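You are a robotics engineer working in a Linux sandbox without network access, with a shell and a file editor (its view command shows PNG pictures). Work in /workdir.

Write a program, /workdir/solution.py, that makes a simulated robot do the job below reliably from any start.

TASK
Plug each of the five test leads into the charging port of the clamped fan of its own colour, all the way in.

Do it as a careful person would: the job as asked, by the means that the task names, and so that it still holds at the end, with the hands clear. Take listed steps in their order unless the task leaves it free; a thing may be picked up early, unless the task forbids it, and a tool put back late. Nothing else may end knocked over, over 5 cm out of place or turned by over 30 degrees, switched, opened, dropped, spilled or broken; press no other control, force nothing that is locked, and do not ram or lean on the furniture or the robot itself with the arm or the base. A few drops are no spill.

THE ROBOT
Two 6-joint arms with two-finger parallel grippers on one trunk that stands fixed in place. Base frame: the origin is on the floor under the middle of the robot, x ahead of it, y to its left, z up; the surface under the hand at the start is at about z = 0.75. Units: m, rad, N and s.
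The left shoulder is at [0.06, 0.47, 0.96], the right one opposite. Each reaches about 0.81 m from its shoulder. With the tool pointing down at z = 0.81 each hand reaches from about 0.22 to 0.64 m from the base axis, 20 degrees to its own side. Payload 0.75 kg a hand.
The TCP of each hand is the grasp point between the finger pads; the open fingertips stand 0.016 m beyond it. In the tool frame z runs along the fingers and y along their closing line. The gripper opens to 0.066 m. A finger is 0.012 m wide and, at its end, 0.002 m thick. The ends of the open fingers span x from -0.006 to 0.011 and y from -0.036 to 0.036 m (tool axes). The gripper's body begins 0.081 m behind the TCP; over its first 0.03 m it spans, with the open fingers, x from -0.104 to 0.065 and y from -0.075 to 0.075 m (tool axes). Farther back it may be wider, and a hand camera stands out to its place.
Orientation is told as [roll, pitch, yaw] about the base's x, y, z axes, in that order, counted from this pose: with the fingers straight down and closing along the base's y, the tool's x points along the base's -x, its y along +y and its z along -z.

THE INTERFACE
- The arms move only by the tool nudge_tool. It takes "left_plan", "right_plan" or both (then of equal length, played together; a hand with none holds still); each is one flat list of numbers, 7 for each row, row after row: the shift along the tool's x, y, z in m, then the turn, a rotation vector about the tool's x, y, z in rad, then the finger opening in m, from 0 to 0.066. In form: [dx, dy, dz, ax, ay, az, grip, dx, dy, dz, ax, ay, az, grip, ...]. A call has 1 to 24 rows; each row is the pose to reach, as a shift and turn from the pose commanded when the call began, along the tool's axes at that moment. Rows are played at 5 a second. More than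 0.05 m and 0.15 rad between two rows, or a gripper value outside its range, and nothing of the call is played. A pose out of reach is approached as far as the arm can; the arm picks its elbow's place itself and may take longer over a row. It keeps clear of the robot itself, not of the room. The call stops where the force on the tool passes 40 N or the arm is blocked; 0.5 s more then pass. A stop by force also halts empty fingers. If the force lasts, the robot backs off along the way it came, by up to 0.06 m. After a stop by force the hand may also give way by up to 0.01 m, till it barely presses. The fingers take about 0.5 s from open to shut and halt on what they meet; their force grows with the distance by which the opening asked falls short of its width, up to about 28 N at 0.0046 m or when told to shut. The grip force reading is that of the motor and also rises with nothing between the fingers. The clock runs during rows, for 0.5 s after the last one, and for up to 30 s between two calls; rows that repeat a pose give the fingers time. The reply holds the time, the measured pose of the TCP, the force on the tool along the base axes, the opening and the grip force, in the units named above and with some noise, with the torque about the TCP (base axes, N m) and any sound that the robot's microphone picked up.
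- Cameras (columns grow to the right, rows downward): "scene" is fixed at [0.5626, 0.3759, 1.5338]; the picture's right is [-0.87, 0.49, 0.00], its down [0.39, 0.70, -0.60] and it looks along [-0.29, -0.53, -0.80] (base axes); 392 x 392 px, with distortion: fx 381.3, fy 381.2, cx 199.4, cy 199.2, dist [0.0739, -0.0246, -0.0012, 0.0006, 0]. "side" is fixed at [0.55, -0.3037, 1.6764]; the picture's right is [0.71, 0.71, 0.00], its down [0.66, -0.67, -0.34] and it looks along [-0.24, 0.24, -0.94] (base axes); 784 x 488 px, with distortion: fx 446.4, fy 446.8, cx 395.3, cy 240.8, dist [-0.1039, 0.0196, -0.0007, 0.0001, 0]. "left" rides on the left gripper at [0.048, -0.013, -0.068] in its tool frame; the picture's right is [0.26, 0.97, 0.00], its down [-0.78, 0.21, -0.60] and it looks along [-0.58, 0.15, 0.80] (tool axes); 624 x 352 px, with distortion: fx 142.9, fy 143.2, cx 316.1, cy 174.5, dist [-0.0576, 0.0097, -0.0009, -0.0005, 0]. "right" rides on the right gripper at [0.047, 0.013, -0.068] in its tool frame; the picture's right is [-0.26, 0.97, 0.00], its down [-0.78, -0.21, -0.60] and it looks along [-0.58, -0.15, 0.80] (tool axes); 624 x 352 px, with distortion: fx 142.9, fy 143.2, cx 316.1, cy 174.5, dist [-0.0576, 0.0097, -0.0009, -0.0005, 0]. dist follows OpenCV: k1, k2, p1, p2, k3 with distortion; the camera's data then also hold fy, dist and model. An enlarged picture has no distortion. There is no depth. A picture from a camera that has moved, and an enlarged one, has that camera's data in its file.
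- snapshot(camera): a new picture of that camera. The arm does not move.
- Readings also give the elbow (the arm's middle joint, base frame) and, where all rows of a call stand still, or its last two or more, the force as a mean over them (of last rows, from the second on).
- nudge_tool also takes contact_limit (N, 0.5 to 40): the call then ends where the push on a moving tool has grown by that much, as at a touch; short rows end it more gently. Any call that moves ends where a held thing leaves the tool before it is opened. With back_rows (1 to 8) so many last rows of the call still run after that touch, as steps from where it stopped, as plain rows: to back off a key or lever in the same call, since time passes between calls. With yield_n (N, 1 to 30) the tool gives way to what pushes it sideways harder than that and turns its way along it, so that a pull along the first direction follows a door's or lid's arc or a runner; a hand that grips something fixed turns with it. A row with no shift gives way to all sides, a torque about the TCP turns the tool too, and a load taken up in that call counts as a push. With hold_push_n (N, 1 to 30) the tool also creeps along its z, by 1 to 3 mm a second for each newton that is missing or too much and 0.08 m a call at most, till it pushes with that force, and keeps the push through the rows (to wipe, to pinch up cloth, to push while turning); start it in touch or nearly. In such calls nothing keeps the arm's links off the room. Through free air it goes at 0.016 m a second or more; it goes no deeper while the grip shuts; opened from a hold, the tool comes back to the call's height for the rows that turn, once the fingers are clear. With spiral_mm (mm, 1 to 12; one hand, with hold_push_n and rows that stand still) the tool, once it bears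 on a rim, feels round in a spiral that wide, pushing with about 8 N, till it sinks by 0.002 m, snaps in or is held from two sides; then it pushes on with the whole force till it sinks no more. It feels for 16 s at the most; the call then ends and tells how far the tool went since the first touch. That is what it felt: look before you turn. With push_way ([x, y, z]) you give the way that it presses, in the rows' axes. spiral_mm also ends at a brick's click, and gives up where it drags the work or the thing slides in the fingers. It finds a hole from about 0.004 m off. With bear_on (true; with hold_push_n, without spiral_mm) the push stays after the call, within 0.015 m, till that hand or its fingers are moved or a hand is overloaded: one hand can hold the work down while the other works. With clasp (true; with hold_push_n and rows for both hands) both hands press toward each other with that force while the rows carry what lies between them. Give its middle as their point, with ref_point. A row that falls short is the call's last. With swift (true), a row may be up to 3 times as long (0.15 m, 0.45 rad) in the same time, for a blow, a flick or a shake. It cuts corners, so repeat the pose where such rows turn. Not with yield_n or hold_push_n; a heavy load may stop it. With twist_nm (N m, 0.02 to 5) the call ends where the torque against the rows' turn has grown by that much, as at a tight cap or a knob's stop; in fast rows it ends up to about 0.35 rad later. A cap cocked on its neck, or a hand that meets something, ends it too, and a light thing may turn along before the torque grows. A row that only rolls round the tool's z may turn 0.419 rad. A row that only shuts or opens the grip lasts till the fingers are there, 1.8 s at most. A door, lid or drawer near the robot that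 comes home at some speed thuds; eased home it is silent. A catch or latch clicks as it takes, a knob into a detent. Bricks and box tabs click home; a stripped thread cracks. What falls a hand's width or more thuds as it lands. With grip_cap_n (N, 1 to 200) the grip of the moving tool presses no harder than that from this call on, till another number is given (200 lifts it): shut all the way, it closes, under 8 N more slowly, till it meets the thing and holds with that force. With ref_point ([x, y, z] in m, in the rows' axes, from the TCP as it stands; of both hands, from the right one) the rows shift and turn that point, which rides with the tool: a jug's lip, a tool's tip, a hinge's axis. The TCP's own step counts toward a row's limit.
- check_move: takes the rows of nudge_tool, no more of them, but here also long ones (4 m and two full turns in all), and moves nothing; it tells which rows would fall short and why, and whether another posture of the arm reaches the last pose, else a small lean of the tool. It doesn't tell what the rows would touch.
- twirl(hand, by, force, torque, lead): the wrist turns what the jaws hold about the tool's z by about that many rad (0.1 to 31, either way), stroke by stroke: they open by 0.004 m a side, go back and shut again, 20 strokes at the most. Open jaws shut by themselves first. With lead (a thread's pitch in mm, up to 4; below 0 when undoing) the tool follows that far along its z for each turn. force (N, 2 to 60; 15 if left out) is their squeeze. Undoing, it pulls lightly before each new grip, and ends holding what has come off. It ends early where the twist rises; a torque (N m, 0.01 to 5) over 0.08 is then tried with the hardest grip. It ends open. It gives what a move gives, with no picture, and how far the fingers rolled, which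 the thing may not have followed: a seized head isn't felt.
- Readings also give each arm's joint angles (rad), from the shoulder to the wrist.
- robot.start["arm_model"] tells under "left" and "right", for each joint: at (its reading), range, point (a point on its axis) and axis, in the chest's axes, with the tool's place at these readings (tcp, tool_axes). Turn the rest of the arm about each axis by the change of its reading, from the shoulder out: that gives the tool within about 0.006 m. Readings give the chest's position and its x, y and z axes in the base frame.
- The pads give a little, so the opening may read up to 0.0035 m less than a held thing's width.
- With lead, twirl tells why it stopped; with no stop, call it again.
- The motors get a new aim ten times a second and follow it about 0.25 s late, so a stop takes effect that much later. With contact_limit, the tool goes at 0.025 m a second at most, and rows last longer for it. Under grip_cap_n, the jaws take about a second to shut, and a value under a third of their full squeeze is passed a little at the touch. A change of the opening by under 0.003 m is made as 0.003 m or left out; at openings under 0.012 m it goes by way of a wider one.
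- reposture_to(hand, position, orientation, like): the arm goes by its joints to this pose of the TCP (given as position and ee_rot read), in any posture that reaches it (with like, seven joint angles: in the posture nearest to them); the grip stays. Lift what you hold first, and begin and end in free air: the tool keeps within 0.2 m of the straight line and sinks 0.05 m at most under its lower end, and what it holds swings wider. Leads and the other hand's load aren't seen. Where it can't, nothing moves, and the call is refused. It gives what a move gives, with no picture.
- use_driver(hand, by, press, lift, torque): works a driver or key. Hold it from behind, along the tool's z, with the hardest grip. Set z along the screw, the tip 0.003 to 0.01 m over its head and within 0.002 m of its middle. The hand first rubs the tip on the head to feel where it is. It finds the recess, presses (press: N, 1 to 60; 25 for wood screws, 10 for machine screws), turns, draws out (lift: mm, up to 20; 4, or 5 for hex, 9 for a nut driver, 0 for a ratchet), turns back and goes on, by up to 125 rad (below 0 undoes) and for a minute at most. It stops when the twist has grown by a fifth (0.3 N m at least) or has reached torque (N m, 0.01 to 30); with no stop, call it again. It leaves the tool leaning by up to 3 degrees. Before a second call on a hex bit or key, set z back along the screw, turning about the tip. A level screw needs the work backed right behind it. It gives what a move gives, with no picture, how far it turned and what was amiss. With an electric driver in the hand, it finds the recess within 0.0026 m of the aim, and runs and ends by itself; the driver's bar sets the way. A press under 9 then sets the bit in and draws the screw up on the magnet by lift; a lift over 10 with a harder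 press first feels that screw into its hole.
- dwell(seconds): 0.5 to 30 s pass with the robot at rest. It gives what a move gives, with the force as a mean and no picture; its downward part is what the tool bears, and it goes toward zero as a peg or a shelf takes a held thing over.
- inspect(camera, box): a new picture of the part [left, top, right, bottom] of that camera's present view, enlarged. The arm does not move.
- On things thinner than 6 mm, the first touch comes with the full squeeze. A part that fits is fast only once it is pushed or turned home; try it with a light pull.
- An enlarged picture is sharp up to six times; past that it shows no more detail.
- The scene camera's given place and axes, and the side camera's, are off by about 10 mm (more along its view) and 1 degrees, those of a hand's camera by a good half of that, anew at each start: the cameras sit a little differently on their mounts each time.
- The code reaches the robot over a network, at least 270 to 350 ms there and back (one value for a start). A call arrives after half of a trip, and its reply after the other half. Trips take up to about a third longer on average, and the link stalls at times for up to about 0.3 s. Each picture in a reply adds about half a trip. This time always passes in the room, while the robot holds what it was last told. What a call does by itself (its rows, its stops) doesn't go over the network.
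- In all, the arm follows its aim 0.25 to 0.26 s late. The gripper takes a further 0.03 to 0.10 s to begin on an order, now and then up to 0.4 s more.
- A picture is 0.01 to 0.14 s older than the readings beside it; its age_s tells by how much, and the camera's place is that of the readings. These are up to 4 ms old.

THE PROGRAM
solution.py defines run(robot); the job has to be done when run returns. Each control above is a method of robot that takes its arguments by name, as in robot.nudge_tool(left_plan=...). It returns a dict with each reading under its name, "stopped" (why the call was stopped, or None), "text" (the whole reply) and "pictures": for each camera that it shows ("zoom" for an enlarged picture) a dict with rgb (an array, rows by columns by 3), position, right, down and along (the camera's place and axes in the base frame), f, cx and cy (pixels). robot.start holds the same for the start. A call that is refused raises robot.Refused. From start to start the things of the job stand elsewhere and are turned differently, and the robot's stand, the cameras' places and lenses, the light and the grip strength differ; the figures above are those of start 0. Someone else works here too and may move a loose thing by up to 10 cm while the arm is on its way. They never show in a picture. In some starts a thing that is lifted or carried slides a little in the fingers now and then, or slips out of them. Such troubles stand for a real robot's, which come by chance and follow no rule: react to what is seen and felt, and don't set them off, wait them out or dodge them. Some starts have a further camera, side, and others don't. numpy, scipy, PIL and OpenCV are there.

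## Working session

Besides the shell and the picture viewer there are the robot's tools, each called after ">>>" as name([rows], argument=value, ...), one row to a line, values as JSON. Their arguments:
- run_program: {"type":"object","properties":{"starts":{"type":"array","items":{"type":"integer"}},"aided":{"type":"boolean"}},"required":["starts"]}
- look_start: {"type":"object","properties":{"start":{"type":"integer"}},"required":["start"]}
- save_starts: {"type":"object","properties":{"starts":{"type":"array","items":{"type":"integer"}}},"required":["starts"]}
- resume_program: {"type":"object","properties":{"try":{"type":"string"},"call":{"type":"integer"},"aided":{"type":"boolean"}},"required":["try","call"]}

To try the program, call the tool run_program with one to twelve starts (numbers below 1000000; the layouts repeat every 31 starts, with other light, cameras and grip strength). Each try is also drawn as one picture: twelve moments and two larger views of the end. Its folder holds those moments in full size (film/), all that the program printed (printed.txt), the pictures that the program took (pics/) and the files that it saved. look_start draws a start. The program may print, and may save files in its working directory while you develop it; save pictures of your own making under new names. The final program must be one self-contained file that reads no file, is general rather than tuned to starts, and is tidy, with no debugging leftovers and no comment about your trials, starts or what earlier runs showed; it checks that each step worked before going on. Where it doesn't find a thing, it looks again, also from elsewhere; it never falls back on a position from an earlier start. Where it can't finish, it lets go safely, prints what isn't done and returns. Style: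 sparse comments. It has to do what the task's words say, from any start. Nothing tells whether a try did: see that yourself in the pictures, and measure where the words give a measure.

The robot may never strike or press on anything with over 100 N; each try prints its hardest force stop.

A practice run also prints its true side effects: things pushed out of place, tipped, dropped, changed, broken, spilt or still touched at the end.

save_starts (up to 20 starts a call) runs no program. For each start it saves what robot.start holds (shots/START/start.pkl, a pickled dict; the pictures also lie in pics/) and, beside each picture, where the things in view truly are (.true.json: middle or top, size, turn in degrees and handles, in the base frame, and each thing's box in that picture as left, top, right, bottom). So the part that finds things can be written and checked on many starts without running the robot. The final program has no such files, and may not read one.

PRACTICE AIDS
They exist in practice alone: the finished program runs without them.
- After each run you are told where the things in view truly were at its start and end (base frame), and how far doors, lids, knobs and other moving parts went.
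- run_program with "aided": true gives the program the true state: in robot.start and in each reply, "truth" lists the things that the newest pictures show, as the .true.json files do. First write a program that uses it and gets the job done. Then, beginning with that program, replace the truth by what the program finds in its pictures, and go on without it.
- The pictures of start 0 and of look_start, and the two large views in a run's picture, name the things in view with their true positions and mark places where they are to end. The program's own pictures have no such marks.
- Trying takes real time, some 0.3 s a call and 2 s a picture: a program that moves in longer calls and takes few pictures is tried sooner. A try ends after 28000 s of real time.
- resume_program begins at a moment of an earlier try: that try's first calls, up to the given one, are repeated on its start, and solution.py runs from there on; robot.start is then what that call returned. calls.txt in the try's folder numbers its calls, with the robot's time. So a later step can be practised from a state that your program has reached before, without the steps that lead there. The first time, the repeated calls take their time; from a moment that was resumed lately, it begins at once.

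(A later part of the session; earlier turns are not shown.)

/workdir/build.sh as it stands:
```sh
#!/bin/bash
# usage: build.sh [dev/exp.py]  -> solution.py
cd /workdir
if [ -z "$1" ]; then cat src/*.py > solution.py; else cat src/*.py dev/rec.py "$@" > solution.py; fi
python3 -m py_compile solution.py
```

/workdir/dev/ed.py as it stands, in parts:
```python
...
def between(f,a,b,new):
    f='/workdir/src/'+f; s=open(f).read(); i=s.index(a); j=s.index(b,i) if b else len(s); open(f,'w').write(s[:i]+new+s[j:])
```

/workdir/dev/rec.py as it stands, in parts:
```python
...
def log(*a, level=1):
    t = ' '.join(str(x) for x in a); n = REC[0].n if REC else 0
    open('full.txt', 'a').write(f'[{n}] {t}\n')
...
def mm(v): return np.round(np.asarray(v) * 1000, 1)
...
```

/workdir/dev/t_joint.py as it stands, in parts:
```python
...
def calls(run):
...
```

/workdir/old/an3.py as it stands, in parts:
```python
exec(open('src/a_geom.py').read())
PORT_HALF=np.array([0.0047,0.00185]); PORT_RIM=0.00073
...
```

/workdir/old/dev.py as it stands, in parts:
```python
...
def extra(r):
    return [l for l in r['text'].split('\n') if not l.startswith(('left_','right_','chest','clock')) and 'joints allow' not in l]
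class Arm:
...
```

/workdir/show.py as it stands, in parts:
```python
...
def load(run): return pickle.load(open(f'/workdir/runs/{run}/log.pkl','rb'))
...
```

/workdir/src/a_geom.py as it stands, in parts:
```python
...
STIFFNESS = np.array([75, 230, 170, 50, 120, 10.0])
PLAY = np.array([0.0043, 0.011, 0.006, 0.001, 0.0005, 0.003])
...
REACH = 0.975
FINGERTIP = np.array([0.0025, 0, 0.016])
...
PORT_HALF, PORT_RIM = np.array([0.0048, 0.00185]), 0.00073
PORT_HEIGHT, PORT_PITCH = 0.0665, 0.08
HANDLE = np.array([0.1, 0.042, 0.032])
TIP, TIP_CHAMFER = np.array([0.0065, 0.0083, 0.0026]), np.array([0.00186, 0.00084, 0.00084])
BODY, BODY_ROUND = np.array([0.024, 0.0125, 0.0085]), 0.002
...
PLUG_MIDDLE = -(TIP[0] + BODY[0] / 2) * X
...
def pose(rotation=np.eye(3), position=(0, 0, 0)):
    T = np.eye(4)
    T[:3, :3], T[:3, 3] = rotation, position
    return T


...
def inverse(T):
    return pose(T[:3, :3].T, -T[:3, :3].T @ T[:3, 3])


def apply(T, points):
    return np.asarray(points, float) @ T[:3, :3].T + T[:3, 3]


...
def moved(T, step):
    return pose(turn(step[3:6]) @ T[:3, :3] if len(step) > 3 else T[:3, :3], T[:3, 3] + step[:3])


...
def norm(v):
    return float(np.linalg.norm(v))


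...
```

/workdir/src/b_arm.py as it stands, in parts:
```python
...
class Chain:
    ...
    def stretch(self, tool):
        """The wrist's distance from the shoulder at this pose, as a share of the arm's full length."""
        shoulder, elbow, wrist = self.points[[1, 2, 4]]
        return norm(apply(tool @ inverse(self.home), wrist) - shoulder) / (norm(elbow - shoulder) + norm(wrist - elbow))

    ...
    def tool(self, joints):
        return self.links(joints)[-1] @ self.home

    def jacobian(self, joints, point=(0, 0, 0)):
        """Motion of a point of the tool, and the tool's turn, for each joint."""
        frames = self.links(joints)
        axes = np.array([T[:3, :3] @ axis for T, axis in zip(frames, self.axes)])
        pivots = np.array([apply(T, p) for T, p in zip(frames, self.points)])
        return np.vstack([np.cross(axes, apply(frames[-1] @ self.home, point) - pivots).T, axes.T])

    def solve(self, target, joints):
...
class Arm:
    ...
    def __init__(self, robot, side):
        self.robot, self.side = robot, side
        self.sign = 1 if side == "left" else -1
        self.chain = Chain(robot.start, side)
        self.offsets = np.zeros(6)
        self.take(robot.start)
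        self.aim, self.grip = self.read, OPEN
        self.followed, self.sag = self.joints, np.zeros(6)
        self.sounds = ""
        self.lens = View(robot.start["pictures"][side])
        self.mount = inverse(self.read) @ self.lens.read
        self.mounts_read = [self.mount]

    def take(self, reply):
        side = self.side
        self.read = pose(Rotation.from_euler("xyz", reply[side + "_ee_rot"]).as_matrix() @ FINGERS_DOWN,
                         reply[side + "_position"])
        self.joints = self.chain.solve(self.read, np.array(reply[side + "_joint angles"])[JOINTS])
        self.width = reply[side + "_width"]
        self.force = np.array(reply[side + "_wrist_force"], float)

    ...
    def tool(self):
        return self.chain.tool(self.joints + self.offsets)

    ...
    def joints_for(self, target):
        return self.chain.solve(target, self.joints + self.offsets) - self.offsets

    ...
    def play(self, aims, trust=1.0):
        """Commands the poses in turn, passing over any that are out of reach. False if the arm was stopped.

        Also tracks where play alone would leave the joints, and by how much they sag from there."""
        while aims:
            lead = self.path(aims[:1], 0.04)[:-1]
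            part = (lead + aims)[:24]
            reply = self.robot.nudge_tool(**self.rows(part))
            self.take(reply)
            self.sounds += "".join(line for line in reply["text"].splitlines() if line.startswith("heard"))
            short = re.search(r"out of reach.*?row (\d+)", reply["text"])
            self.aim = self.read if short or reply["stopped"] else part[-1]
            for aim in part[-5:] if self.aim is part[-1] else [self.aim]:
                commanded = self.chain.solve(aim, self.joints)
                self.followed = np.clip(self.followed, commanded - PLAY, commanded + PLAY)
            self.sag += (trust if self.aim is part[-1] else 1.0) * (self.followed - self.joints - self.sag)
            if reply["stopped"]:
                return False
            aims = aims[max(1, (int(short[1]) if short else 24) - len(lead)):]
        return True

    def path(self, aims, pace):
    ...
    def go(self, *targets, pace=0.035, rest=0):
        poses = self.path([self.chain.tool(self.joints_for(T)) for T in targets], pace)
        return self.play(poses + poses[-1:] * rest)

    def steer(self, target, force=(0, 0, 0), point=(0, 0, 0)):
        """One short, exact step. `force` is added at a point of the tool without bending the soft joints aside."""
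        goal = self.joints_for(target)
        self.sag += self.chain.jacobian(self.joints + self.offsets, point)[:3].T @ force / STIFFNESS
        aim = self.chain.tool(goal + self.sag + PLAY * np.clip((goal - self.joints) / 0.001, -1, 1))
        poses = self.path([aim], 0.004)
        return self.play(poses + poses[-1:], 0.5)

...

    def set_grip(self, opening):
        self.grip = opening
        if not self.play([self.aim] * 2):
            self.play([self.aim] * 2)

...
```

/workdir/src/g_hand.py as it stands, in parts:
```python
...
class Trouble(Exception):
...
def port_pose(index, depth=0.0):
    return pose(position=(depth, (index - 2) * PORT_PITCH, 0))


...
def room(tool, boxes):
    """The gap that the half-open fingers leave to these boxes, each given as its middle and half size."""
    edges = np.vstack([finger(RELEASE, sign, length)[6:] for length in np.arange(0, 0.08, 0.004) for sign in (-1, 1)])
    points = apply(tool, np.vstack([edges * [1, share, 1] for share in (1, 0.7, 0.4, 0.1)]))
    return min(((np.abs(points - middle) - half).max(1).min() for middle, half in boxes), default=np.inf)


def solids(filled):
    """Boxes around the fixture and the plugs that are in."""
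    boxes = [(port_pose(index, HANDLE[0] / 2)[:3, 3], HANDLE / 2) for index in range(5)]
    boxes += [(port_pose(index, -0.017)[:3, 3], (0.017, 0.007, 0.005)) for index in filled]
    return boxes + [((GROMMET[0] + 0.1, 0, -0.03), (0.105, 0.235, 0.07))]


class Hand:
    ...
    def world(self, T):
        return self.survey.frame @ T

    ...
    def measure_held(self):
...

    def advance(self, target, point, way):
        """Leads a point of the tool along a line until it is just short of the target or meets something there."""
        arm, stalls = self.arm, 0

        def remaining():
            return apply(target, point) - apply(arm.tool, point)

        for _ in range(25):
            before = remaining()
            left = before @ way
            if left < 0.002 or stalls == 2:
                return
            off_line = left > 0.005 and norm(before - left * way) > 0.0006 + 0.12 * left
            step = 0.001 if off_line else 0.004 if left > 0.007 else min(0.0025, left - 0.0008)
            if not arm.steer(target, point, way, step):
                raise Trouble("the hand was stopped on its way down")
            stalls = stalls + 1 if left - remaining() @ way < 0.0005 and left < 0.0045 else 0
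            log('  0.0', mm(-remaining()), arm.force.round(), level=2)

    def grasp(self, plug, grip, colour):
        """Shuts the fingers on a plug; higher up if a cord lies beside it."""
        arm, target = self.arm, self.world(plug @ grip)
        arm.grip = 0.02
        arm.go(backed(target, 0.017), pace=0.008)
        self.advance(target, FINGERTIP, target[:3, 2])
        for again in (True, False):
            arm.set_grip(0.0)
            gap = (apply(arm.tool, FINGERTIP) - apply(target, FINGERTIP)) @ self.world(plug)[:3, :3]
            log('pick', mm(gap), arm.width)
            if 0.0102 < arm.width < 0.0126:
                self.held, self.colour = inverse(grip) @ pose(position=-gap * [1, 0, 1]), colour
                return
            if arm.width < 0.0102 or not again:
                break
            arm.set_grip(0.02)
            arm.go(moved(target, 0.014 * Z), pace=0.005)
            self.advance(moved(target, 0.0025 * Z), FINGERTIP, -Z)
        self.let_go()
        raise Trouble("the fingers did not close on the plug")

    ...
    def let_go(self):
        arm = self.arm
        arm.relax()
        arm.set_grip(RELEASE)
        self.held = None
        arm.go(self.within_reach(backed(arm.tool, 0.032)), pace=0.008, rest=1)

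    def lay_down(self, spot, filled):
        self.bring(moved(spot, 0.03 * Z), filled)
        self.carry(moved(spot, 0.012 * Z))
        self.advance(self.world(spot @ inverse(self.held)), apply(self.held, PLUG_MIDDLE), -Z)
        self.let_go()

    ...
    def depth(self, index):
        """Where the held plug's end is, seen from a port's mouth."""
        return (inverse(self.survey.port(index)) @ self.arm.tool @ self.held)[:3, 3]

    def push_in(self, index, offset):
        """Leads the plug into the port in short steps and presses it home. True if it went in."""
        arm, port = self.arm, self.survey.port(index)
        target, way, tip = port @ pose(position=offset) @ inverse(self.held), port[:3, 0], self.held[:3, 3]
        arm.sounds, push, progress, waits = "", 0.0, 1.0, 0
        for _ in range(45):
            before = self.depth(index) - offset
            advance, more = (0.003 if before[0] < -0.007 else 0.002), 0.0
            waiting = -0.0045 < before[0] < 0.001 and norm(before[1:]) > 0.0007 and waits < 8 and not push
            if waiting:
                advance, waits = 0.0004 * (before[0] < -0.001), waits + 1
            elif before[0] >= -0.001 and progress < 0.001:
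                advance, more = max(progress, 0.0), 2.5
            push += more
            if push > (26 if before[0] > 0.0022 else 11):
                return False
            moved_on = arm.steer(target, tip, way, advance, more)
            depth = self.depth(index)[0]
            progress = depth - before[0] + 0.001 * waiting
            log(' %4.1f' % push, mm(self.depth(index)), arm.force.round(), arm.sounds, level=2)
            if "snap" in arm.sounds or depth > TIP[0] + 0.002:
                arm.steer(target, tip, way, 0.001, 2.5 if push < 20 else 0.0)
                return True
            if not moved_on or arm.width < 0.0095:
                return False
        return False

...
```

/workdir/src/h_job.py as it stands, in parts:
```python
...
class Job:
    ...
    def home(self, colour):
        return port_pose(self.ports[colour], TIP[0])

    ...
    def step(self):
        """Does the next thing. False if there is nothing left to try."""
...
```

```bash
cd /workdir && cat > dev/t_steer.py <<'E'
import sys,numpy as np
np.set_printoptions(precision=2,suppress=True,linewidth=220)
A=[l.split() for l in open(f'runs/{sys.argv[1]}/full.txt') if l.split()[1] in 'rl']
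E=np.array([[float(v) for v in a[5:]] for a in A]).reshape(len(A),-1,3); rep=np.array([int(a[4]) for a in A])
for name,m in (('steer',rep%2==0),('shift',rep%2==1)):
    print(name); print(np.sqrt((E[m]**2).mean(0)).T)
for a,e in zip(A,E): print(*a[1:5],'y',' '.join('%4.1f'%v for v in e[:,1]),' z',' '.join('%4.1f'%v for v in e[:,2]))
E
python3 dev/t_steer.py 027_start0
```

```text
steer
[[17.21  0.59  0.69  0.59  0.61  0.51  0.52  0.64  0.5   0.64]
 [ 3.02  0.96  1.02  0.41  0.52  0.57  0.41  0.78  0.7   0.44]
 [ 5.09  1.92  1.24  0.81  0.64  0.67  0.67  0.7   0.85  0.59]]
shift
[[17.72  0.62  0.84  0.71  0.66  0.49  0.63  0.76  0.79  0.89]
 [ 2.33  0.75  0.44  0.6   0.7   0.44  0.89  0.75  0.65  0.83]
 [ 8.13  0.85  1.21  1.03  0.83  0.84  0.82  0.8   1.07  1.48]]
r 0.33 -0.22 0 y -5.1  0.1  0.8 -0.6  0.3  0.1  0.1  0.3  0.1 -0.2  z  0.5 -0.8 -0.6  0.1  0.0 -0.3  0.0  0.5  0.8 -0.7
r 0.33 -0.22 1 y -2.5 -0.1 -0.3 -0.9 -0.0 -0.6  1.5  1.3  0.9 -0.2  z -5.4  0.1 -2.0 -1.0 -0.9 -0.7 -0.1  0.1  0.6 -0.1
r 0.33 -0.22 2 y  1.0 -0.8 -0.0  0.0 -0.1 -0.9  0.6  1.1 -0.5 -0.2  z -1.8 -0.2 -2.8 -0.0 -1.3 -1.3  0.9  0.9 -0.5  0.0
r 0.33 -0.22 3 y  1.7 -0.7 -0.4 -0.8 -0.0 -0.1 -0.8 -0.5 -0.5 -0.2  z -1.2  0.2 -2.6 -1.0 -1.5  1.3 -1.2 -0.8 -1.2 -0.9
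r 0.39 -0.08 0 y -5.6 -0.0  1.5  0.4 -0.1  0.6  0.7 -0.0 -0.9 -0.2  z -0.6  0.1  0.4 -0.5 -0.7 -0.1  0.7  0.3 -0.6 -0.5
r 0.39 -0.08 1 y -3.1 -1.4  0.2  0.3  0.1  0.7  0.7  0.1 -0.2 -0.9  z -11.1 -0.6 -0.1 -0.0 -0.5  0.1  0.3  0.4  0.2  0.4
r 0.39 -0.08 2 y  0.1 -0.4 -0.1 -0.3 -0.4  0.1 -0.1 -1.4 -0.0  0.8  z -8.9 -0.3  0.8  0.0 -0.3 -0.7  0.2 -0.1  0.7  0.6
r 0.39 -0.08 3 y  1.1 -0.4  0.3 -0.4 -2.0 -0.2 -0.0  0.8  0.3  1.1  z -8.4  0.8  1.0 -1.3 -0.4 -0.1 -0.5 -0.1 -0.3 -0.5
r 0.37 0.03 0 y -2.7 -0.0  0.2 -0.1 -0.1  0.6  0.5 -0.9  0.1  0.1  z -3.2  0.6  0.5  0.4 -0.4  0.3 -0.1 -1.4  1.1  0.7
r 0.37 0.03 1 y -1.5 -0.7 -0.7 -0.3  0.1 -0.2  0.4 -0.2 -0.1 -0.3  z -6.3 -1.8  0.7 -0.4 -0.7 -0.0 -0.0 -0.1 -0.1  0.9
r 0.37 0.03 2 y -0.7  0.4  0.2  0.2 -1.2  0.4 -0.3 -0.7 -0.0  0.5  z -10.4 -4.0  1.8  1.7 -0.5 -0.5 -0.4  0.1  0.2 -0.1
r 0.37 0.03 3 y -0.5 -0.1 -0.3 -0.8 -0.5  0.7 -0.1 -0.1 -0.9 -1.1  z -14.2 -0.2  0.6  2.5  1.5  1.5  0.0 -0.2 -1.4 -2.7
l 0.33 0.16 0 y -3.3  2.4  0.1  0.2  0.5  0.2  0.2  0.0 -0.5 -0.6  z  1.0 -4.4 -0.7 -1.7 -0.9 -0.5 -0.1  0.0  0.2  0.3
l 0.33 0.16 1 y  2.0  0.1  0.0  0.5  0.2  0.1 -0.4 -1.2 -1.3 -1.5  z -7.6  1.1  0.2 -0.5 -0.0 -0.6  2.0  2.3  2.6  2.8
l 0.33 0.16 2 y  1.8 -0.8  0.3 -0.1 -0.6 -1.0  0.0 -0.5 -1.1  0.3  z  1.2 -0.5 -0.7  0.0  0.7  1.1  0.5 -1.1  1.4 -0.1
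l 0.33 0.16 3 y  3.2 -1.3 -0.8  0.5  0.0  0.7 -0.8 -0.2 -0.2  0.6  z  0.1  1.0  0.7  0.1  0.6 -0.4  0.6  0.3  0.5  0.8
l 0.4 0.04 0 y -3.3  1.2  2.7  0.9 -0.5 -0.4  0.6 -1.1 -1.1  0.6  z -7.3 -0.3  1.3  0.5  0.4  0.5 -1.6  0.7  1.5 -0.9
l 0.4 0.04 1 y  1.5 -0.2 -0.1 -0.8  0.3  0.1  0.0 -0.1  0.6  0.5  z -11.7  0.5  1.1  0.4  0.5 -1.3 -0.7 -0.3  0.6  1.0
l 0.4 0.04 2 y  0.3  0.6  0.2  0.4 -0.4  0.6 -0.3  0.2 -1.1 -0.3  z  1.5 -0.4  0.4  0.4  0.0 -0.4 -0.4 -0.2 -0.1  1.0
l 0.4 0.04 3 y  3.9 -0.9  0.6  0.0 -0.7  0.0 -1.9 -1.2 -0.4 -0.8  z  1.1  0.6 -0.6 -0.2  0.0 -0.6 -0.1 -0.1  0.3  1.8
```

```bash
cd /workdir && python3 -m dev.t_block 020 023 | cut -c1-170; grep -h "STOP\|stopped\|blocked" runs/023_*/full.txt | head -8 | cut -c1-260; sed -n '/TAKE yellow.*-0.0\|TAKE yellow.*6.5/,/push/p' runs/023_start8/full.txt | tail -16
```

```text
020_start1 254 l 5 snap 53.9 [48.9 18.3 13.3] 0.088 [-0.086 -0.008 -0.021 -0.045 -0.015  0.005] 0.82 prev 44.4
020_start1 333 r 2 STOP 10.6 [ 4.1 -2.5 -9.4] 0.008 [-0.02   0.034 -0.006 -0.026 -0.027  0.016] 0.476 prev 10.6
020_start1 365 r 4 snap 52.9 [ 48.5 -14.5  15.6] 0.085 [-0.087 -0.007 -0.032 -0.042 -0.014 -0.002] 0.786 prev 44.5
020_start3 179 r 4 snap 53.4 [ 41.4 -30.2  14.8] 0.088 [-0.089 -0.013 -0.019 -0.041 -0.02   0.001] 0.782 prev 45.6
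020_start3 282 r 5 snap 68.1 [ 52.7 -40.5  15. ] 0.109 [-0.105 -0.017 -0.009 -0.046 -0.016  0.008] 0.879 prev 57.9
020_start3 429 l 5 snap 72.5 [57.4 41.7 14.7] 0.11 [-0.109 -0.012 -0.014 -0.052 -0.014  0.006] 0.891 prev 62.0
020_start5 199 r 5 snap 61.3 [ 48.9 -35.9   9.1] 0.091 [-0.093 -0.008 -0.005 -0.042 -0.023  0.002] 0.9 prev 51.1
020_start5 338 l 4 snap 65.6 [49.9 34.8 24.5] 0.115 [-0.101 -0.025 -0.03  -0.057 -0.016  0.009] 0.792 prev 57.8
020_start5 458 r 2 snap 85.2 [ 66.6 -51.   14.5] 0.122 [-0.121 -0.02   0.009 -0.048 -0.005  0.005] 0.961 prev 83.3
020_start5 459 r 6 STOP 98.3 [ 77.3 -58.6  16.1] 0.142 [-0.139 -0.014 -0.005 -0.057 -0.001  0.003] 0.962 prev 85.0
020_start7 79 r 2 STOP 10.4 [  0.5   0.8 -10.4] 0.015 [-0.007  0.029 -0.008  0.005 -0.024  0.001] 0.612 prev 10.4
020_start7 253 l 5 snap 52.6 [46.9 21.8  9.6] 0.079 [-0.087 -0.005 -0.016 -0.047 -0.008  0.001] 0.809 prev 43.4
020_start7 345 r 4 snap 52.0 [ 47.7 -18.7   8.7] 0.081 [-0.088  0.003 -0.028 -0.045 -0.011  0.001] 0.793 prev 43.2
023_start1 287 l 5 snap 55.2 [50.3 19.1 12.2] 0.085 [-0.09  -0.005 -0.022 -0.046 -0.014  0.001] 0.822 prev 46.1
023_start2 196 r 4 snap 55.5 [ 47.  -26.1  13.8] 0.086 [-0.091 -0.01  -0.019 -0.057 -0.014  0.004] 0.78 prev 47.3
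023_start2 272 l 2 snap 55.9 [47.7 24.9 15.2] 0.085 [-0.094 -0.011 -0.024 -0.04  -0.016 -0.007] 0.793 prev 54.6
023_start2 362 r 5 snap 76.9 [ 64.  -38.8  17.5] 0.116 [-0.114 -0.023 -0.002 -0.059 -0.021  0.004] 0.901 prev 66.2
023_start2 363 r 5 STOP 88.7 [ 73.9 -45.2  19.2] 0.135 [-0.132 -0.021 -0.01  -0.065 -0.02   0.005] 0.903 prev 77.3
023_start3 282 l 5 STOP 94.2 [76.7 51.6 18.2] 0.144 [-0.139 -0.01  -0.022 -0.074 -0.039  0.004] 0.903 prev 84.4
023_start3 331 l 5 snap 78.7 [62.  43.1 22.3] 0.119 [-0.117 -0.015 -0.03  -0.055  0.007  0.002] 0.868 prev 68.7
023_start3 375 l 4 snap 53.0 [42.5 28.7 13.4] 0.082 [-0.087 -0.003 -0.03  -0.047 -0.001  0.002] 0.779 prev 45.3
023_start3 464 r 5 snap 53.3 [ 42.4 -29.9  12.3] 0.08 [-0.082 -0.017  0.002 -0.045 -0.03   0.003] 0.856 prev 43.7
023_start4 170 r 2 snap 52.2 [ 42.  -28.3  12.7] 0.077 [-0.083 -0.007 -0.023 -0.038 -0.009 -0.006] 0.824 prev 50.8
023_start4 297 l 4 snap 53.6 [38.4 35.8 10.4] 0.091 [-0.1   -0.005 -0.019 -0.039  0.003  0.006] 0.7 prev 47.6
023_start6 197 l 5 snap 70.0 [59.4 34.9 12.5] 0.105 [-0.101 -0.018  0.005 -0.052 -0.028  0.002] 0.939 prev 58.2
023_start6 273 l 4 snap 57.2 [46.6 29.4 15.3] 0.096 [-0.102 -0.01  -0.029 -0.051 -0.005  0.006] 0.714 prev 50.1
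023_start6 386 r 6 snap 71.2 [ 60.2 -37.5   7. ] 0.1 [-0.106 -0.003 -0.003 -0.044 -0.007  0.   ] 0.931 prev 59.1
023_start8 287 r 5 STOP 88.9 [ 72.2 -49.9  14.7] 0.133 [-0.135 -0.018 -0.002 -0.067 -0.019  0.004] 0.901 prev 78.2
023_start8 395 l 4 snap 53.5 [44.6 27.1 12.1] 0.085 [-0.091 -0.012 -0.011 -0.045 -0.016  0.007] 0.788 prev 45.3
[363]    ! steer stops so far: 1 stopped in row 5 (right hand): the arm was blocked; the commanded pose is now the measured one
[282]    ! steer stops so far: 1 stopped in row 4 (left hand): the arm was blocked; the commanded pose is now the measured one
[287]    ! steer stops so far: 1 stopped in row 5 (right hand): the arm was blocked; the commanded pose is now the measured one
[274]   0.0 [-2.2 -0.2 -0.8] [ -6. -10.   1.] 
[275]   0.0 [-1.3  0.6  0.3] [ -7. -10.   1.] 
[276]   0.0 [1.6 2.2 0.7] [1. 2. 2.] 
[277]   0.0 [ 0.5  0.  -0.6] [ -8. -11.  -1.] 
[278]   2.5 [ 1.6  0.5 -0.4] [-2.  3.  1.] 
[279]   2.5 [ 1.8  0.6 -0.5] [-6. -4.  0.] 
[280]   5.0 [ 2.6  0.8 -0.3] [-10.  -5.  -1.] 
[281]   7.5 [ 2.9  0.7 -0.2] [-11.  -4.  -1.] 
[282]  10.0 [ 3.4  0.6 -0.3] [-15.  -5.  -2.] 
[283]  12.5 [ 4.8  0.8 -0.5] [-16.  -2.  -2.] 
[284]  12.5 [ 5.   0.7 -0.5] [-16.  -3.  -2.] 
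[285]  15.0 [ 5.2  0.8 -0.5] [-17.  -1.  -3.] 
[286]  17.5 [ 5.1  0.9 -0.3] [-17.   4.  -3.] 
[287]    ! steer stops so far: 1 stopped in row 5 (right hand): the arm was blocked; the commanded pose is now the measured one
[287]  20.0 [ 6.2 -0.7 -0.1] [-4. -8. -3.] 
[287] push False [ 6.2 -0.7 -0.1]  sighted
```

```bash
cd /workdir && cat dev/replay.py; grep -n "" runs/023_start8/calls.txt | sed -n '284,290p' | cut -c1-150; python3 - <<'E'
from dev.t_joint import *
np.set_printoptions(precision=3,suppress=True,linewidth=220)
D=pickle.load(open('v/calls.pkl','rb'))
# joint-1 lag and implied axial force at the snap and just before
for run in D:
    C=D[run]; out=[]
    for k,c in enumerate(C):
        if c['snap']:
            f=lambda c,a:np.linalg.solve(c['J'].T,STIFFNESS*(a-c['q1']-np.array([0,-.006,.003,0,-.004,0])))[:3]
            p=C[k-1]; out.append('%s%4.1f-%4.1f(y%+.0f z%+.0f)'%(c['side'][0],f(p,p['a1'])[0],f(p,c['a1'])[0],*f(p,c['a1'])[1:]))
    print(run,' '.join(out))
E
```

```text
"""Replays a run's own solution.py against its logged replies; stores picture contexts in runs/RUN/ctx.pkl."""
import sys,pickle,os
def replay(run):
    d=f'/workdir/runs/{run}'; L=pickle.load(open(d+'/log.pkl','rb')); ns={}
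    exec(compile(open(d+'/solution.py').read(),'sol','exec'),ns)
    class End(BaseException): pass
    class Fake:
        Refused=type('Refused',(Exception,),{}); start=L[0]['r']; n=0
        def __getattr__(s,name):
            def call(**kw):
                s.n+=1
                if s.n>=len(L): raise End
                assert L[s.n]['name']==name,(s.n,name); return L[s.n]['r']
            return call
    F=Fake(); C={}; ns['log']=lambda *a,**k:None
    look=ns['Arm'].look
    def hook(arm,*a,**k):
        v=look(arm,*a,**k); fr=sys._getframe(1); loc={}
        while fr and fr.f_code.co_filename=='sol':
            for key in ('self','plug','colour','index'):
                if key in fr.f_locals: loc.setdefault(key,fr.f_locals[key])
            fr=fr.f_back
        h=loc.pop('self')
        if getattr(h,'survey',None): C[F.n]=dict(camera=h.local(arm.camera(v)),mount=arm.mount,width=v.width,frame=h.survey.frame,held=h.held,side=arm.side,**loc)
        return v
    ns['Arm'].look=hook
    try: ns['main'](F)
    except End: pass
    pickle.dump(C,open(d+'/ctx.pkl','wb'))
for r in sys.argv[1:]: replay(r)
284:284 467.2 s nudge_tool
285:285 469.1 s nudge_tool
286:286 471.0 s nudge_tool
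287:287 472.8 s nudge_tool
288:288 473.8 s nudge_tool
289:289 476.1 s nudge_tool
290:290 478.3 s nudge_tool
019_start1 
019_start2 
019_start3 
020_start1 r21.8-25.9(y+10 z-14) r19.3-22.3(y+7 z-9) l18.1-21.5(y-11 z-2) l18.2-20.9(y-6 z-4) r22.1-24.3(y+13 z-4)
020_start3 r16.2-20.2(y-0 z-2) r15.2-19.6(y-2 z-2) r 4.8-10.0(y-13 z-2) l18.5-22.9(y-5 z-0)
020_start5 r15.5-17.3(y-0 z-2) r23.4-27.4(y+14 z-3) l19.6-21.9(y+2 z+4) l16.8-21.1(y-0 z-3) r-17.3--4.4(y-43 z+1)
020_start7 r24.8-29.2(y+16 z-7) r26.5-31.8(y+23 z-7) l16.8-19.5(y-5 z-3) l17.2-20.5(y-10 z-2) r24.9-28.3(y+22 z-5)
023_start1 r18.5-23.2(y+7 z-7) r15.5-18.4(y+3 z-3) l21.4-25.8(y-21 z-2) l19.4-23.2(y-11 z-4) r15.7-19.5(y+5 z-2)
023_start2 r15.8-18.9(y+7 z-4) r18.2-20.7(y+3 z-3) l23.2-29.6(y-16 z-0) l16.2-18.6(y-3 z-9) r15.4-19.5(y+1 z+2)
023_start3 r20.8-23.9(y+2 z-3) r19.7-22.4(y+6 z-9) l26.6-31.5(y-20 z+6) l28.0-30.9(y-15 z-3) r-1.6--0.3(y-24 z-7)
023_start4 r20.8-23.0(y+7 z-6) r18.8-28.5(y+15 z-1) l17.2-24.7(y-12 z-5) l25.0-28.0(y-8 z-5)
023_start6 r20.3-23.0(y+9 z-8) l-3.2--4.3(y+40 z-7) l23.3-27.6(y-5 z-0) l21.8-26.3(y-6 z-3) r19.1-21.4(y+11 z-3)
023_start8 r18.8-23.0(y+7 z-4) r14.4-17.9(y-0 z-1) l19.2-23.2(y-7 z-10) l17.5-22.1(y-6 z-2)
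```

```bash
cd /workdir && cat embed.py; head -20 dev/e3.py; python3 - <<'E'
from dev.t_joint import *
D=pickle.load(open('v/calls.pkl','rb'))
c=[c for c in D['023_start8'] if c['i']==286][0]
print(repr(c['aim'].round(6).tolist())); print(c['read'], c['a1']-c['q1'])
L=load('023_start8'); print([ (i,e['ctx']['frame'].round(5).tolist()) for i,e in enumerate(L[:286]) if e.get('ctx')][-1])
E
```

```text
import sys,base64,zlib
open('/workdir/dev/emb.py','w').write("STATE=%r\n"%base64.b64encode(zlib.compress(open(sys.argv[1],'rb').read())).decode()+'''
def restore(R):
    st=undump(zlib.decompress(base64.b64decode(STATE)))
    for o in st.values():
        if isinstance(o,Arm): o.robot=R; o.take(R.start)
    if 'S' in st: st['S'].arm=st['A']
    return st
''')
STIFF = np.array([75, 230, 170, 50, 120, 10.])
def main(R):
    st = restore(R); A, S = st['A'], st['S']; port = S.port(1)
    H = pose(attitude(-0.35).T, (-0.0154, 0, 0.0201))
    H, q = plug_in_hand(A.look(apply(A.tool @ H, PLUG_MIDDLE + .004 * X)), A.mount, H); print(q)
    def err(): return difference(np.eye(4), inverse(port) @ A.tool @ H)
    def say(t=''): print(t, mm(err()), 'lag', mm(A.chain.solve(A.aim, A.joints) - A.joints).round(), 'F', A.force.round(1), A.width, *extra(A.reply))
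    def at(d): return port @ pose(position=(d, 0, 0)) @ inverse(H)
    def step(move, push, rest=1):
        J = A.chain.jacobian(A.joints + A.offsets, H[:3, 3]); Rp = port[:3, :3]
        dq = np.linalg.solve(J, np.r_[Rp @ move[:3], Rp @ move[3:]]) + J[:3].T @ Rp @ push / STIFF
        ps = A.path([A.chain.tool(A.chain.solve(A.aim, A.joints) + dq)], 0.002); A.play(ps + ps[-1:] * rest)
    A.go(at(-0.008), pace=0.004, rest=1); say('go')
    F = 0; adv = 0.002; R.tag = 'ins'
    for i in range(22):
        e = err(); m = -e * [0, .7, .7, .3, .3, .3]; m[0] = adv
        dF = 0 if adv == 0.002 else 2.5
        F += dF; step(m, dF * X); say('%4.1f' % F)
        p = err()[0] - e[0]; adv = 0.002 if p > 0.001 or err()[0] < -0.001 else max(p, 0)
        if F > 28: break
[[-0.936526, 0.113442, 0.331738, 0.458233], [0.102027, 0.993438, -0.051687, -0.052597], [-0.335424, -0.01456, -0.941955, 0.84227], [0.0, 0.0, 0.0, 1.0]]
[[-0.9613  0.0114  0.2752  0.3932]
 [ 0.0067  0.9998 -0.0179 -0.008 ]
 [-0.2754 -0.0154 -0.9612  0.8293]
 [ 0.      0.      0.      1.    ]] [-0.1214 -0.0162 -0.0013 -0.059  -0.0152  0.0038]
(268, [[1.0, 0.00171, 0.0, 0.41419], [-0.00171, 1.0, 0.0, -0.00108], [0.0, 0.0, 1.0, 0.81659], [0.0, 0.0, 0.0, 1.0]])
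```

```bash
cd /workdir && cat > dev/mkres.py <<'E'
"""usage: mkres RUN CALL side -> dev/emb.py with resume(R) giving an Arm as it was after that call"""
from dev.t_joint import *
run,n,side=sys.argv[1],int(sys.argv[2]),sys.argv[3]
c=[c for c in calls(run) if c['i']<=n and c['side']==side][-1]; S=load(run)[0]['r']
pic={k:(np.zeros((352,624,3),np.uint8) if k=='rgb' else v) for k,v in S['pictures'][side].items()}
import zlib,base64
st=dict({k:v for k,v in S.items() if k not in('pictures','truth')},pictures={side:pic})
blob=base64.b64encode(zlib.compress(pickle.dumps((st,c['aim'].tolist(),float(c['grip']))))).decode()
open('/workdir/dev/emb.py','w').write(f'''BLOB={blob!r}
def resume(R):
    st,aim,grip=pickle.loads(zlib.decompress(base64.b64decode(BLOB))); now=R.start; R.start=st
    arm=Arm(R,{side!r}); R.start=now; arm.take(now); arm.aim=np.array(aim); arm.grip=grip
    return arm
''')
E
python3 -m dev.mkres 023_start8 286 right; cat > dev/e8.py <<'E'
def main(R):
    arm=resume(R)
    def say(t,r): print(t,r['clock'],mm(arm.read[:3,3]),arm.force,*extra(r))
    print(mm(arm.read[:3,3]))
    for n in (20,24,28,30):
        r=R.nudge_tool(right_plan=[0,0,0,0,0,0,0]*8,hold_push_n=n,push_way=[float(v) for v in arm.aim[:3,:3].T@X]); arm.take(r); say(n,r)
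        if 'snap' in r['text']: break
E
./build.sh dev/emb.py dev/e8.py; cat build.sh | tail -2
```

```text
if [ -z "$1" ]; then cat src/*.py > solution.py; else cat src/*.py dev/rec.py "$@" > solution.py; fi
python3 -m py_compile solution.py
```

>>> resume_program(try="023_start8", call=286, aided=true)

```text
start 8: the program ran to its end; ended at 473 s after 1 calls; force stops 0; side effects: ct plug yellow is still touched; picture: runs/028_start8/film.png
truly, at the start (base frame, m): black test lead middle [0.352, 0.166, 0.753]; black plug middle [0.353, 0.131, 0.754], turned -89.0 degrees; pink test lead middle [0.347, 0.106, 0.753]; pink plug middle [0.323, 0.088, 0.754], turned -83.0 degrees; white test lead middle [0.348, 0.011, 0.753]; white plug middle [0.335, -0.017, 0.754], turned -82.0 degrees; blue test lead middle [0.346, -0.066, 0.753]; blue plug middle [0.322, -0.093, 0.754], turned -83.0 degrees; yellow test lead middle [0.354, -0.15, 0.753]; yellow plug middle [0.361, -0.179, 0.754], turned -88.0 degrees
truly, at the end (base frame, m): black test lead middle [0.352, 0.166, 0.753]; black plug middle [0.353, 0.131, 0.754], turned -89.0 degrees; pink test lead middle [0.347, 0.106, 0.753]; pink plug middle [0.323, 0.088, 0.754], turned -83.0 degrees; white test lead middle [0.371, -0.025, 0.788]; white plug middle [0.391, -0.08, 0.817], turned -90.0 degrees; blue test lead middle [0.371, -0.101, 0.791]; blue plug middle [0.391, -0.16, 0.817], turned -90.0 degrees; yellow test lead middle [0.389, -0.06, 0.774]; yellow plug middle [0.391, 0.0, 0.817], turned -89.0 degrees
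[393.5  -7.9 829.1]
20 472.8 [396.3  -9.3 829.3] [-3.  -5.9  0. ] heard: snap stops so far: 1 stopped in row 5 (right hand): the arm was blocked; the commanded pose is now the measured one
```

```bash
cd /workdir && cat > dev/e8.py <<'E'
def main(R):
    arm=resume(R); tip=np.array([-0.0154,0,0.0201])
    print(mm(arm.read[:3,3]))
    for n in range(7):
        J=arm.chain.jacobian(arm.joints,tip); radial=(apply(arm.tool,tip)-arm.chain.points[1])*[1,1,0]; radial/=norm(radial)
        q=arm.chain.solve(arm.aim,arm.joints)+J[:3].T@radial*3/STIFFNESS
        p=arm.path([arm.chain.tool(q)],0.004); ok=arm.play(p+p[-1:])
        print(n,ok,mm(arm.read[:3,3]),mm(apply(arm.tool,tip)),mm(norm((arm.aim-arm.read)[:3,3])),(q-arm.joints).round(3),arm.force,arm.sounds)
        if not ok: break
E
./build.sh dev/emb.py dev/e8.py
```

```text
(no output)
```

>>> resume_program(try="023_start8", call=286, aided=true)

```text
start 8: the program ran to its end; ended at 482 s after 7 calls; force stops 1, the hardest at 40 N; side effects: ct plug yellow is still touched; picture: runs/029_start8/film.png
truly, at the start (base frame, m): black test lead middle [0.352, 0.166, 0.753]; black plug middle [0.353, 0.131, 0.754], turned -89.0 degrees; pink test lead middle [0.347, 0.106, 0.753]; pink plug middle [0.323, 0.088, 0.754], turned -83.0 degrees; white test lead middle [0.348, 0.011, 0.753]; white plug middle [0.335, -0.017, 0.754], turned -82.0 degrees; blue test lead middle [0.346, -0.066, 0.753]; blue plug middle [0.322, -0.093, 0.754], turned -83.0 degrees; yellow test lead middle [0.354, -0.15, 0.753]; yellow plug middle [0.361, -0.179, 0.754], turned -88.0 degrees
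truly, at the end (base frame, m): black test lead middle [0.352, 0.166, 0.753]; black plug middle [0.353, 0.131, 0.754], turned -89.0 degrees; pink test lead middle [0.347, 0.106, 0.753]; pink plug middle [0.323, 0.088, 0.754], turned -83.0 degrees; white test lead middle [0.371, -0.025, 0.788]; white plug middle [0.391, -0.08, 0.817], turned -90.0 degrees; blue test lead middle [0.371, -0.101, 0.791]; blue plug middle [0.391, -0.16, 0.817], turned -90.0 degrees; yellow test lead middle [0.389, -0.061, 0.775]; yellow plug middle [0.391, 0.0, 0.818], turned -90.0 degrees
[393.5  -7.9 829.1]
0 True [396.3  -8.5 829.4] [416.7  -8.9 814.4] 78.1 [-0.117 -0.018 -0.008 -0.058 -0.012  0.002] [-21.2  -3.4  -8.4] heard: snap
1 True [396.5  -8.3 829.3] [416.9  -8.7 814.3] 79.3 [-0.117 -0.021 -0.011 -0.06  -0.018 -0.001] [-18.8   1.4  -6.1] heard: snap
2 True [396.6  -8.2 829.2] [417.   -8.5 814.2] 80.7 [-0.116 -0.023 -0.016 -0.065 -0.023 -0.001] [-23.1  -8.2  -6. ] heard: snap
3 True [396.6  -8.2 829.2] [417.   -8.5 814.2] 82.3 [-0.117 -0.026 -0.02  -0.067 -0.03  -0.001] [-24.2  -6.4  -7. ] heard: snap
4 True [396.7  -8.  829.2] [417.1  -8.2 814.2] 84.1 [-0.117 -0.029 -0.023 -0.068 -0.037 -0.002] [-24.8  -7.2  -7.5] heard: snap
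5 True [396.6  -7.7 829.3] [417.   -7.9 814.3] 86.2 [-0.117 -0.033 -0.024 -0.072 -0.046 -0.001] [-33.1 -18.8  -9.3] heard: snap
6 False [396.6  -9.4 829.7] [417.   -9.7 814.7] 0.0 [-0.116 -0.032 -0.034 -0.075 -0.054 -0.005] [ -6.2 -11.1  -1. ] heard: snap
```

```bash
cd /workdir && python3 - <<'E'
from dev.ed import *
sub('a_geom.py',"PORT_HEIGHT, PORT_PITCH = 0.0665, 0.08\n","PORT_HEIGHT, PORT_PITCH = 0.0665, 0.08\nMOUTH, ENTERED = 0.0012, 0.0022\n")
sub('b_arm.py',"self.followed, self.sag = self.joints, np.zeros(6)","self.followed, self.sag, self.load = self.joints, np.zeros(6), np.zeros(6)")
sub('b_arm.py','''            self.aim = self.read if short or reply["stopped"] else part[-1]
            for aim in part[-5:] if self.aim is part[-1] else [self.aim]:
                commanded = self.chain.solve(aim, self.joints)
                self.followed = np.clip(self.followed, commanded - PLAY, commanded + PLAY)
            self.sag += (trust if self.aim is part[-1] else 1.0) * (self.followed - self.joints - self.sag)
            if reply["stopped"]:
''','''            if short or reply["stopped"]:
                self.aim, self.followed, self.load = self.read, self.joints, np.zeros(6)
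            else:
                for self.aim in part[-5:]:
                    commanded = self.chain.solve(self.aim, self.joints)
                    self.followed = np.clip(self.followed, commanded - PLAY, commanded + PLAY)
                self.sag += trust * (self.followed - self.joints - self.load - self.sag)
            if reply["stopped"]:
''')
between('b_arm.py',"    def steer(","    def set_grip(",'''    def steer(self, target):
        """One short, exact step."""
        goal = self.joints_for(target)
        aim = self.chain.tool(goal + self.sag + self.load + PLAY * np.clip((goal - self.joints) / 0.001, -1, 1))
        poses = self.path([aim], 0.004)
        return self.play(poses + poses[-1:], 0.5)

    def add_push(self, point, way, newtons):
        """Makes the next steps push with a point of the tool, without bending the soft joints aside.

        Once the first joint is near its limit, further force goes straight away from the shoulder."""
        if abs(self.sag[0] + self.load[0]) > 0.098:
            way = (apply(self.tool, point) - self.chain.points[1]) * [1, 1, 0]
        self.load += self.chain.jacobian(self.joints + self.offsets, point)[:3].T @ way / norm(way) * newtons / STIFFNESS

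    def relax(self):
        self.load = np.zeros(6)
        self.play(self.path([self.chain.tool(self.joints + self.sag)], 0.008), 0.0)

''')
sub('b_arm.py','''        if not self.play([self.aim] * 2):
            self.play([self.aim] * 2)''','''        if not self.play([self.aim] * 2, 0.0):
            self.play([self.aim] * 2, 0.0)''')
between('g_hand.py',"    def advance(","    def grasp(",'''    def advance(self, target, point, way, gaps, tolerance):
        """Leads the tool along a line, by way of these distances from the target. True if its point arrives on line."""
        arm = self.arm
        for gap in gaps + gaps[-1:] * 5:
            if not arm.steer(moved(target, -gap * way)):
                raise Trouble("the hand was stopped")
            error = apply(arm.tool, point) - apply(target, point)
            log('  0.0', mm(error + MOUTH * way * (abs(way[2]) < .1)), mm(arm.sag).round(), level=2)
            along = error @ way
            if gap == gaps[-1] and norm(error - along * way) < tolerance and (along > -gap - 0.0015 or gap == gaps[-1] and self.held is not None):
                return True
        return False

''')
sub('g_hand.py',"self.advance(target, FINGERTIP, target[:3, 2])","self.advance(target, FINGERTIP, target[:3, 2], [0.014, 0.011, 0.007, 0.0035, 0.001], 0.0012)")
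sub('g_hand.py',"self.advance(moved(target, 0.0025 * Z), FINGERTIP, -Z)","self.advance(target, FINGERTIP, -Z, [0.011, 0.007, 0.0035], 0.0012)")
sub('g_hand.py',"self.advance(self.world(spot @ inverse(self.held)), apply(self.held, PLUG_MIDDLE), -Z)","self.advance(self.world(spot @ inverse(self.held)), FINGERTIP, -Z, [0.008, 0.004, 0.0015], 0.005)")
between('g_hand.py',"    def push_in(",None,'''    def lead_in(self, index, offset):
        """Brings the held plug's end to a port's mouth. True if it arrives on line."""
        port = self.survey.port(index)
        target = port @ pose(position=offset + MOUTH * X) @ inverse(self.held)
        return self.advance(target, self.held[:3, 3], port[:3, 0], [0.014, 0.01, 0.007, 0.004, 0.002, 0.0], 0.0009)

    def press(self, index, offset):
        """Pushes harder step by step, for as long as the plug keeps on line. True once it snaps home."""
        arm, port, push, progress = self.arm, self.survey.port(index), 0.0, 0.0
        arm.sounds = ""
        while push < 32:
            before = self.depth(index)[0]
            if progress < 0.001:
                push += 2.5
                arm.add_push(self.held[:3, 3], port[:3, 0], 2.5)
            free = arm.steer(port @ pose(position=offset + (before + 0.0006) * X) @ inverse(self.held))
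            depth, *aside = self.depth(index) - offset
            progress = depth - before
            log(' %4.1f' % push, mm(self.depth(index)), arm.force.round(), mm(arm.sag + arm.load).round(), arm.sounds, level=2)
            jammed = push > 9 and depth < ENTERED or norm(aside) > 0.0016 + 0.15 * max(depth - ENTERED, 0)
            if "snap" in arm.sounds or jammed or not free or depth > TIP[0] + 0.0035 or arm.width < 0.0095:
                break
        arm.relax()
        return "snap" in arm.sounds

    def withdraw(self, index):
        """Draws the held plug straight out of a port."""
        port = self.survey.port(index)
        self.advance(port @ pose(position=-0.014 * X) @ inverse(self.held), self.held[:3, 3], -port[:3, 0],
                     [0.012, 0.008, 0.004, 0.0], 0.003)

    def insert(self, index):
        """Plugs the held plug in and lets go. True if it was heard to snap home."""
        pushes = 0
        for y, z in ((0, 0), (0, 0), (0, 0), (0, 0.8), (0, -0.8), (0.8, 0), (-0.8, 0), (0, 1.5), (0, -1.5)):
            offset = np.array([0, y, z]) / 1000
            self.measure_held()
            depth, *aside = self.depth(index)
            inside = depth > ENTERED + 0.0005 and norm(aside) < 0.002
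            if not inside:
                if depth > -0.008:
                    self.withdraw(index)
                tool = port_pose(index, TIP[0]) @ inverse(self.held)
                if room(tool, solids(())) < 0.001 or self.stretch(tool) > REACH + 0.003 or tool[2, 2] > -0.7:
                    raise Trouble("the plug sits badly in the fingers")
            snapped = (inside or self.lead_in(index, offset)) and self.press(index, offset * (not inside))
            log('push', snapped, mm(self.depth(index)), self.arm.sounds, 'sighted')
            pushes += inside
            if snapped or pushes == 2:
                self.let_go()
                return snapped
        self.withdraw(index)
        raise Trouble("the plug did not go in")
''')
E
grep -n "withdraw\|insert" src/h_job.py
```

```text
182:            hand.insert(self.ports[colour])
200:            hand.withdraw(index, *detour, port_pose(index, -0.016))
201:            hand.insert(index)
```

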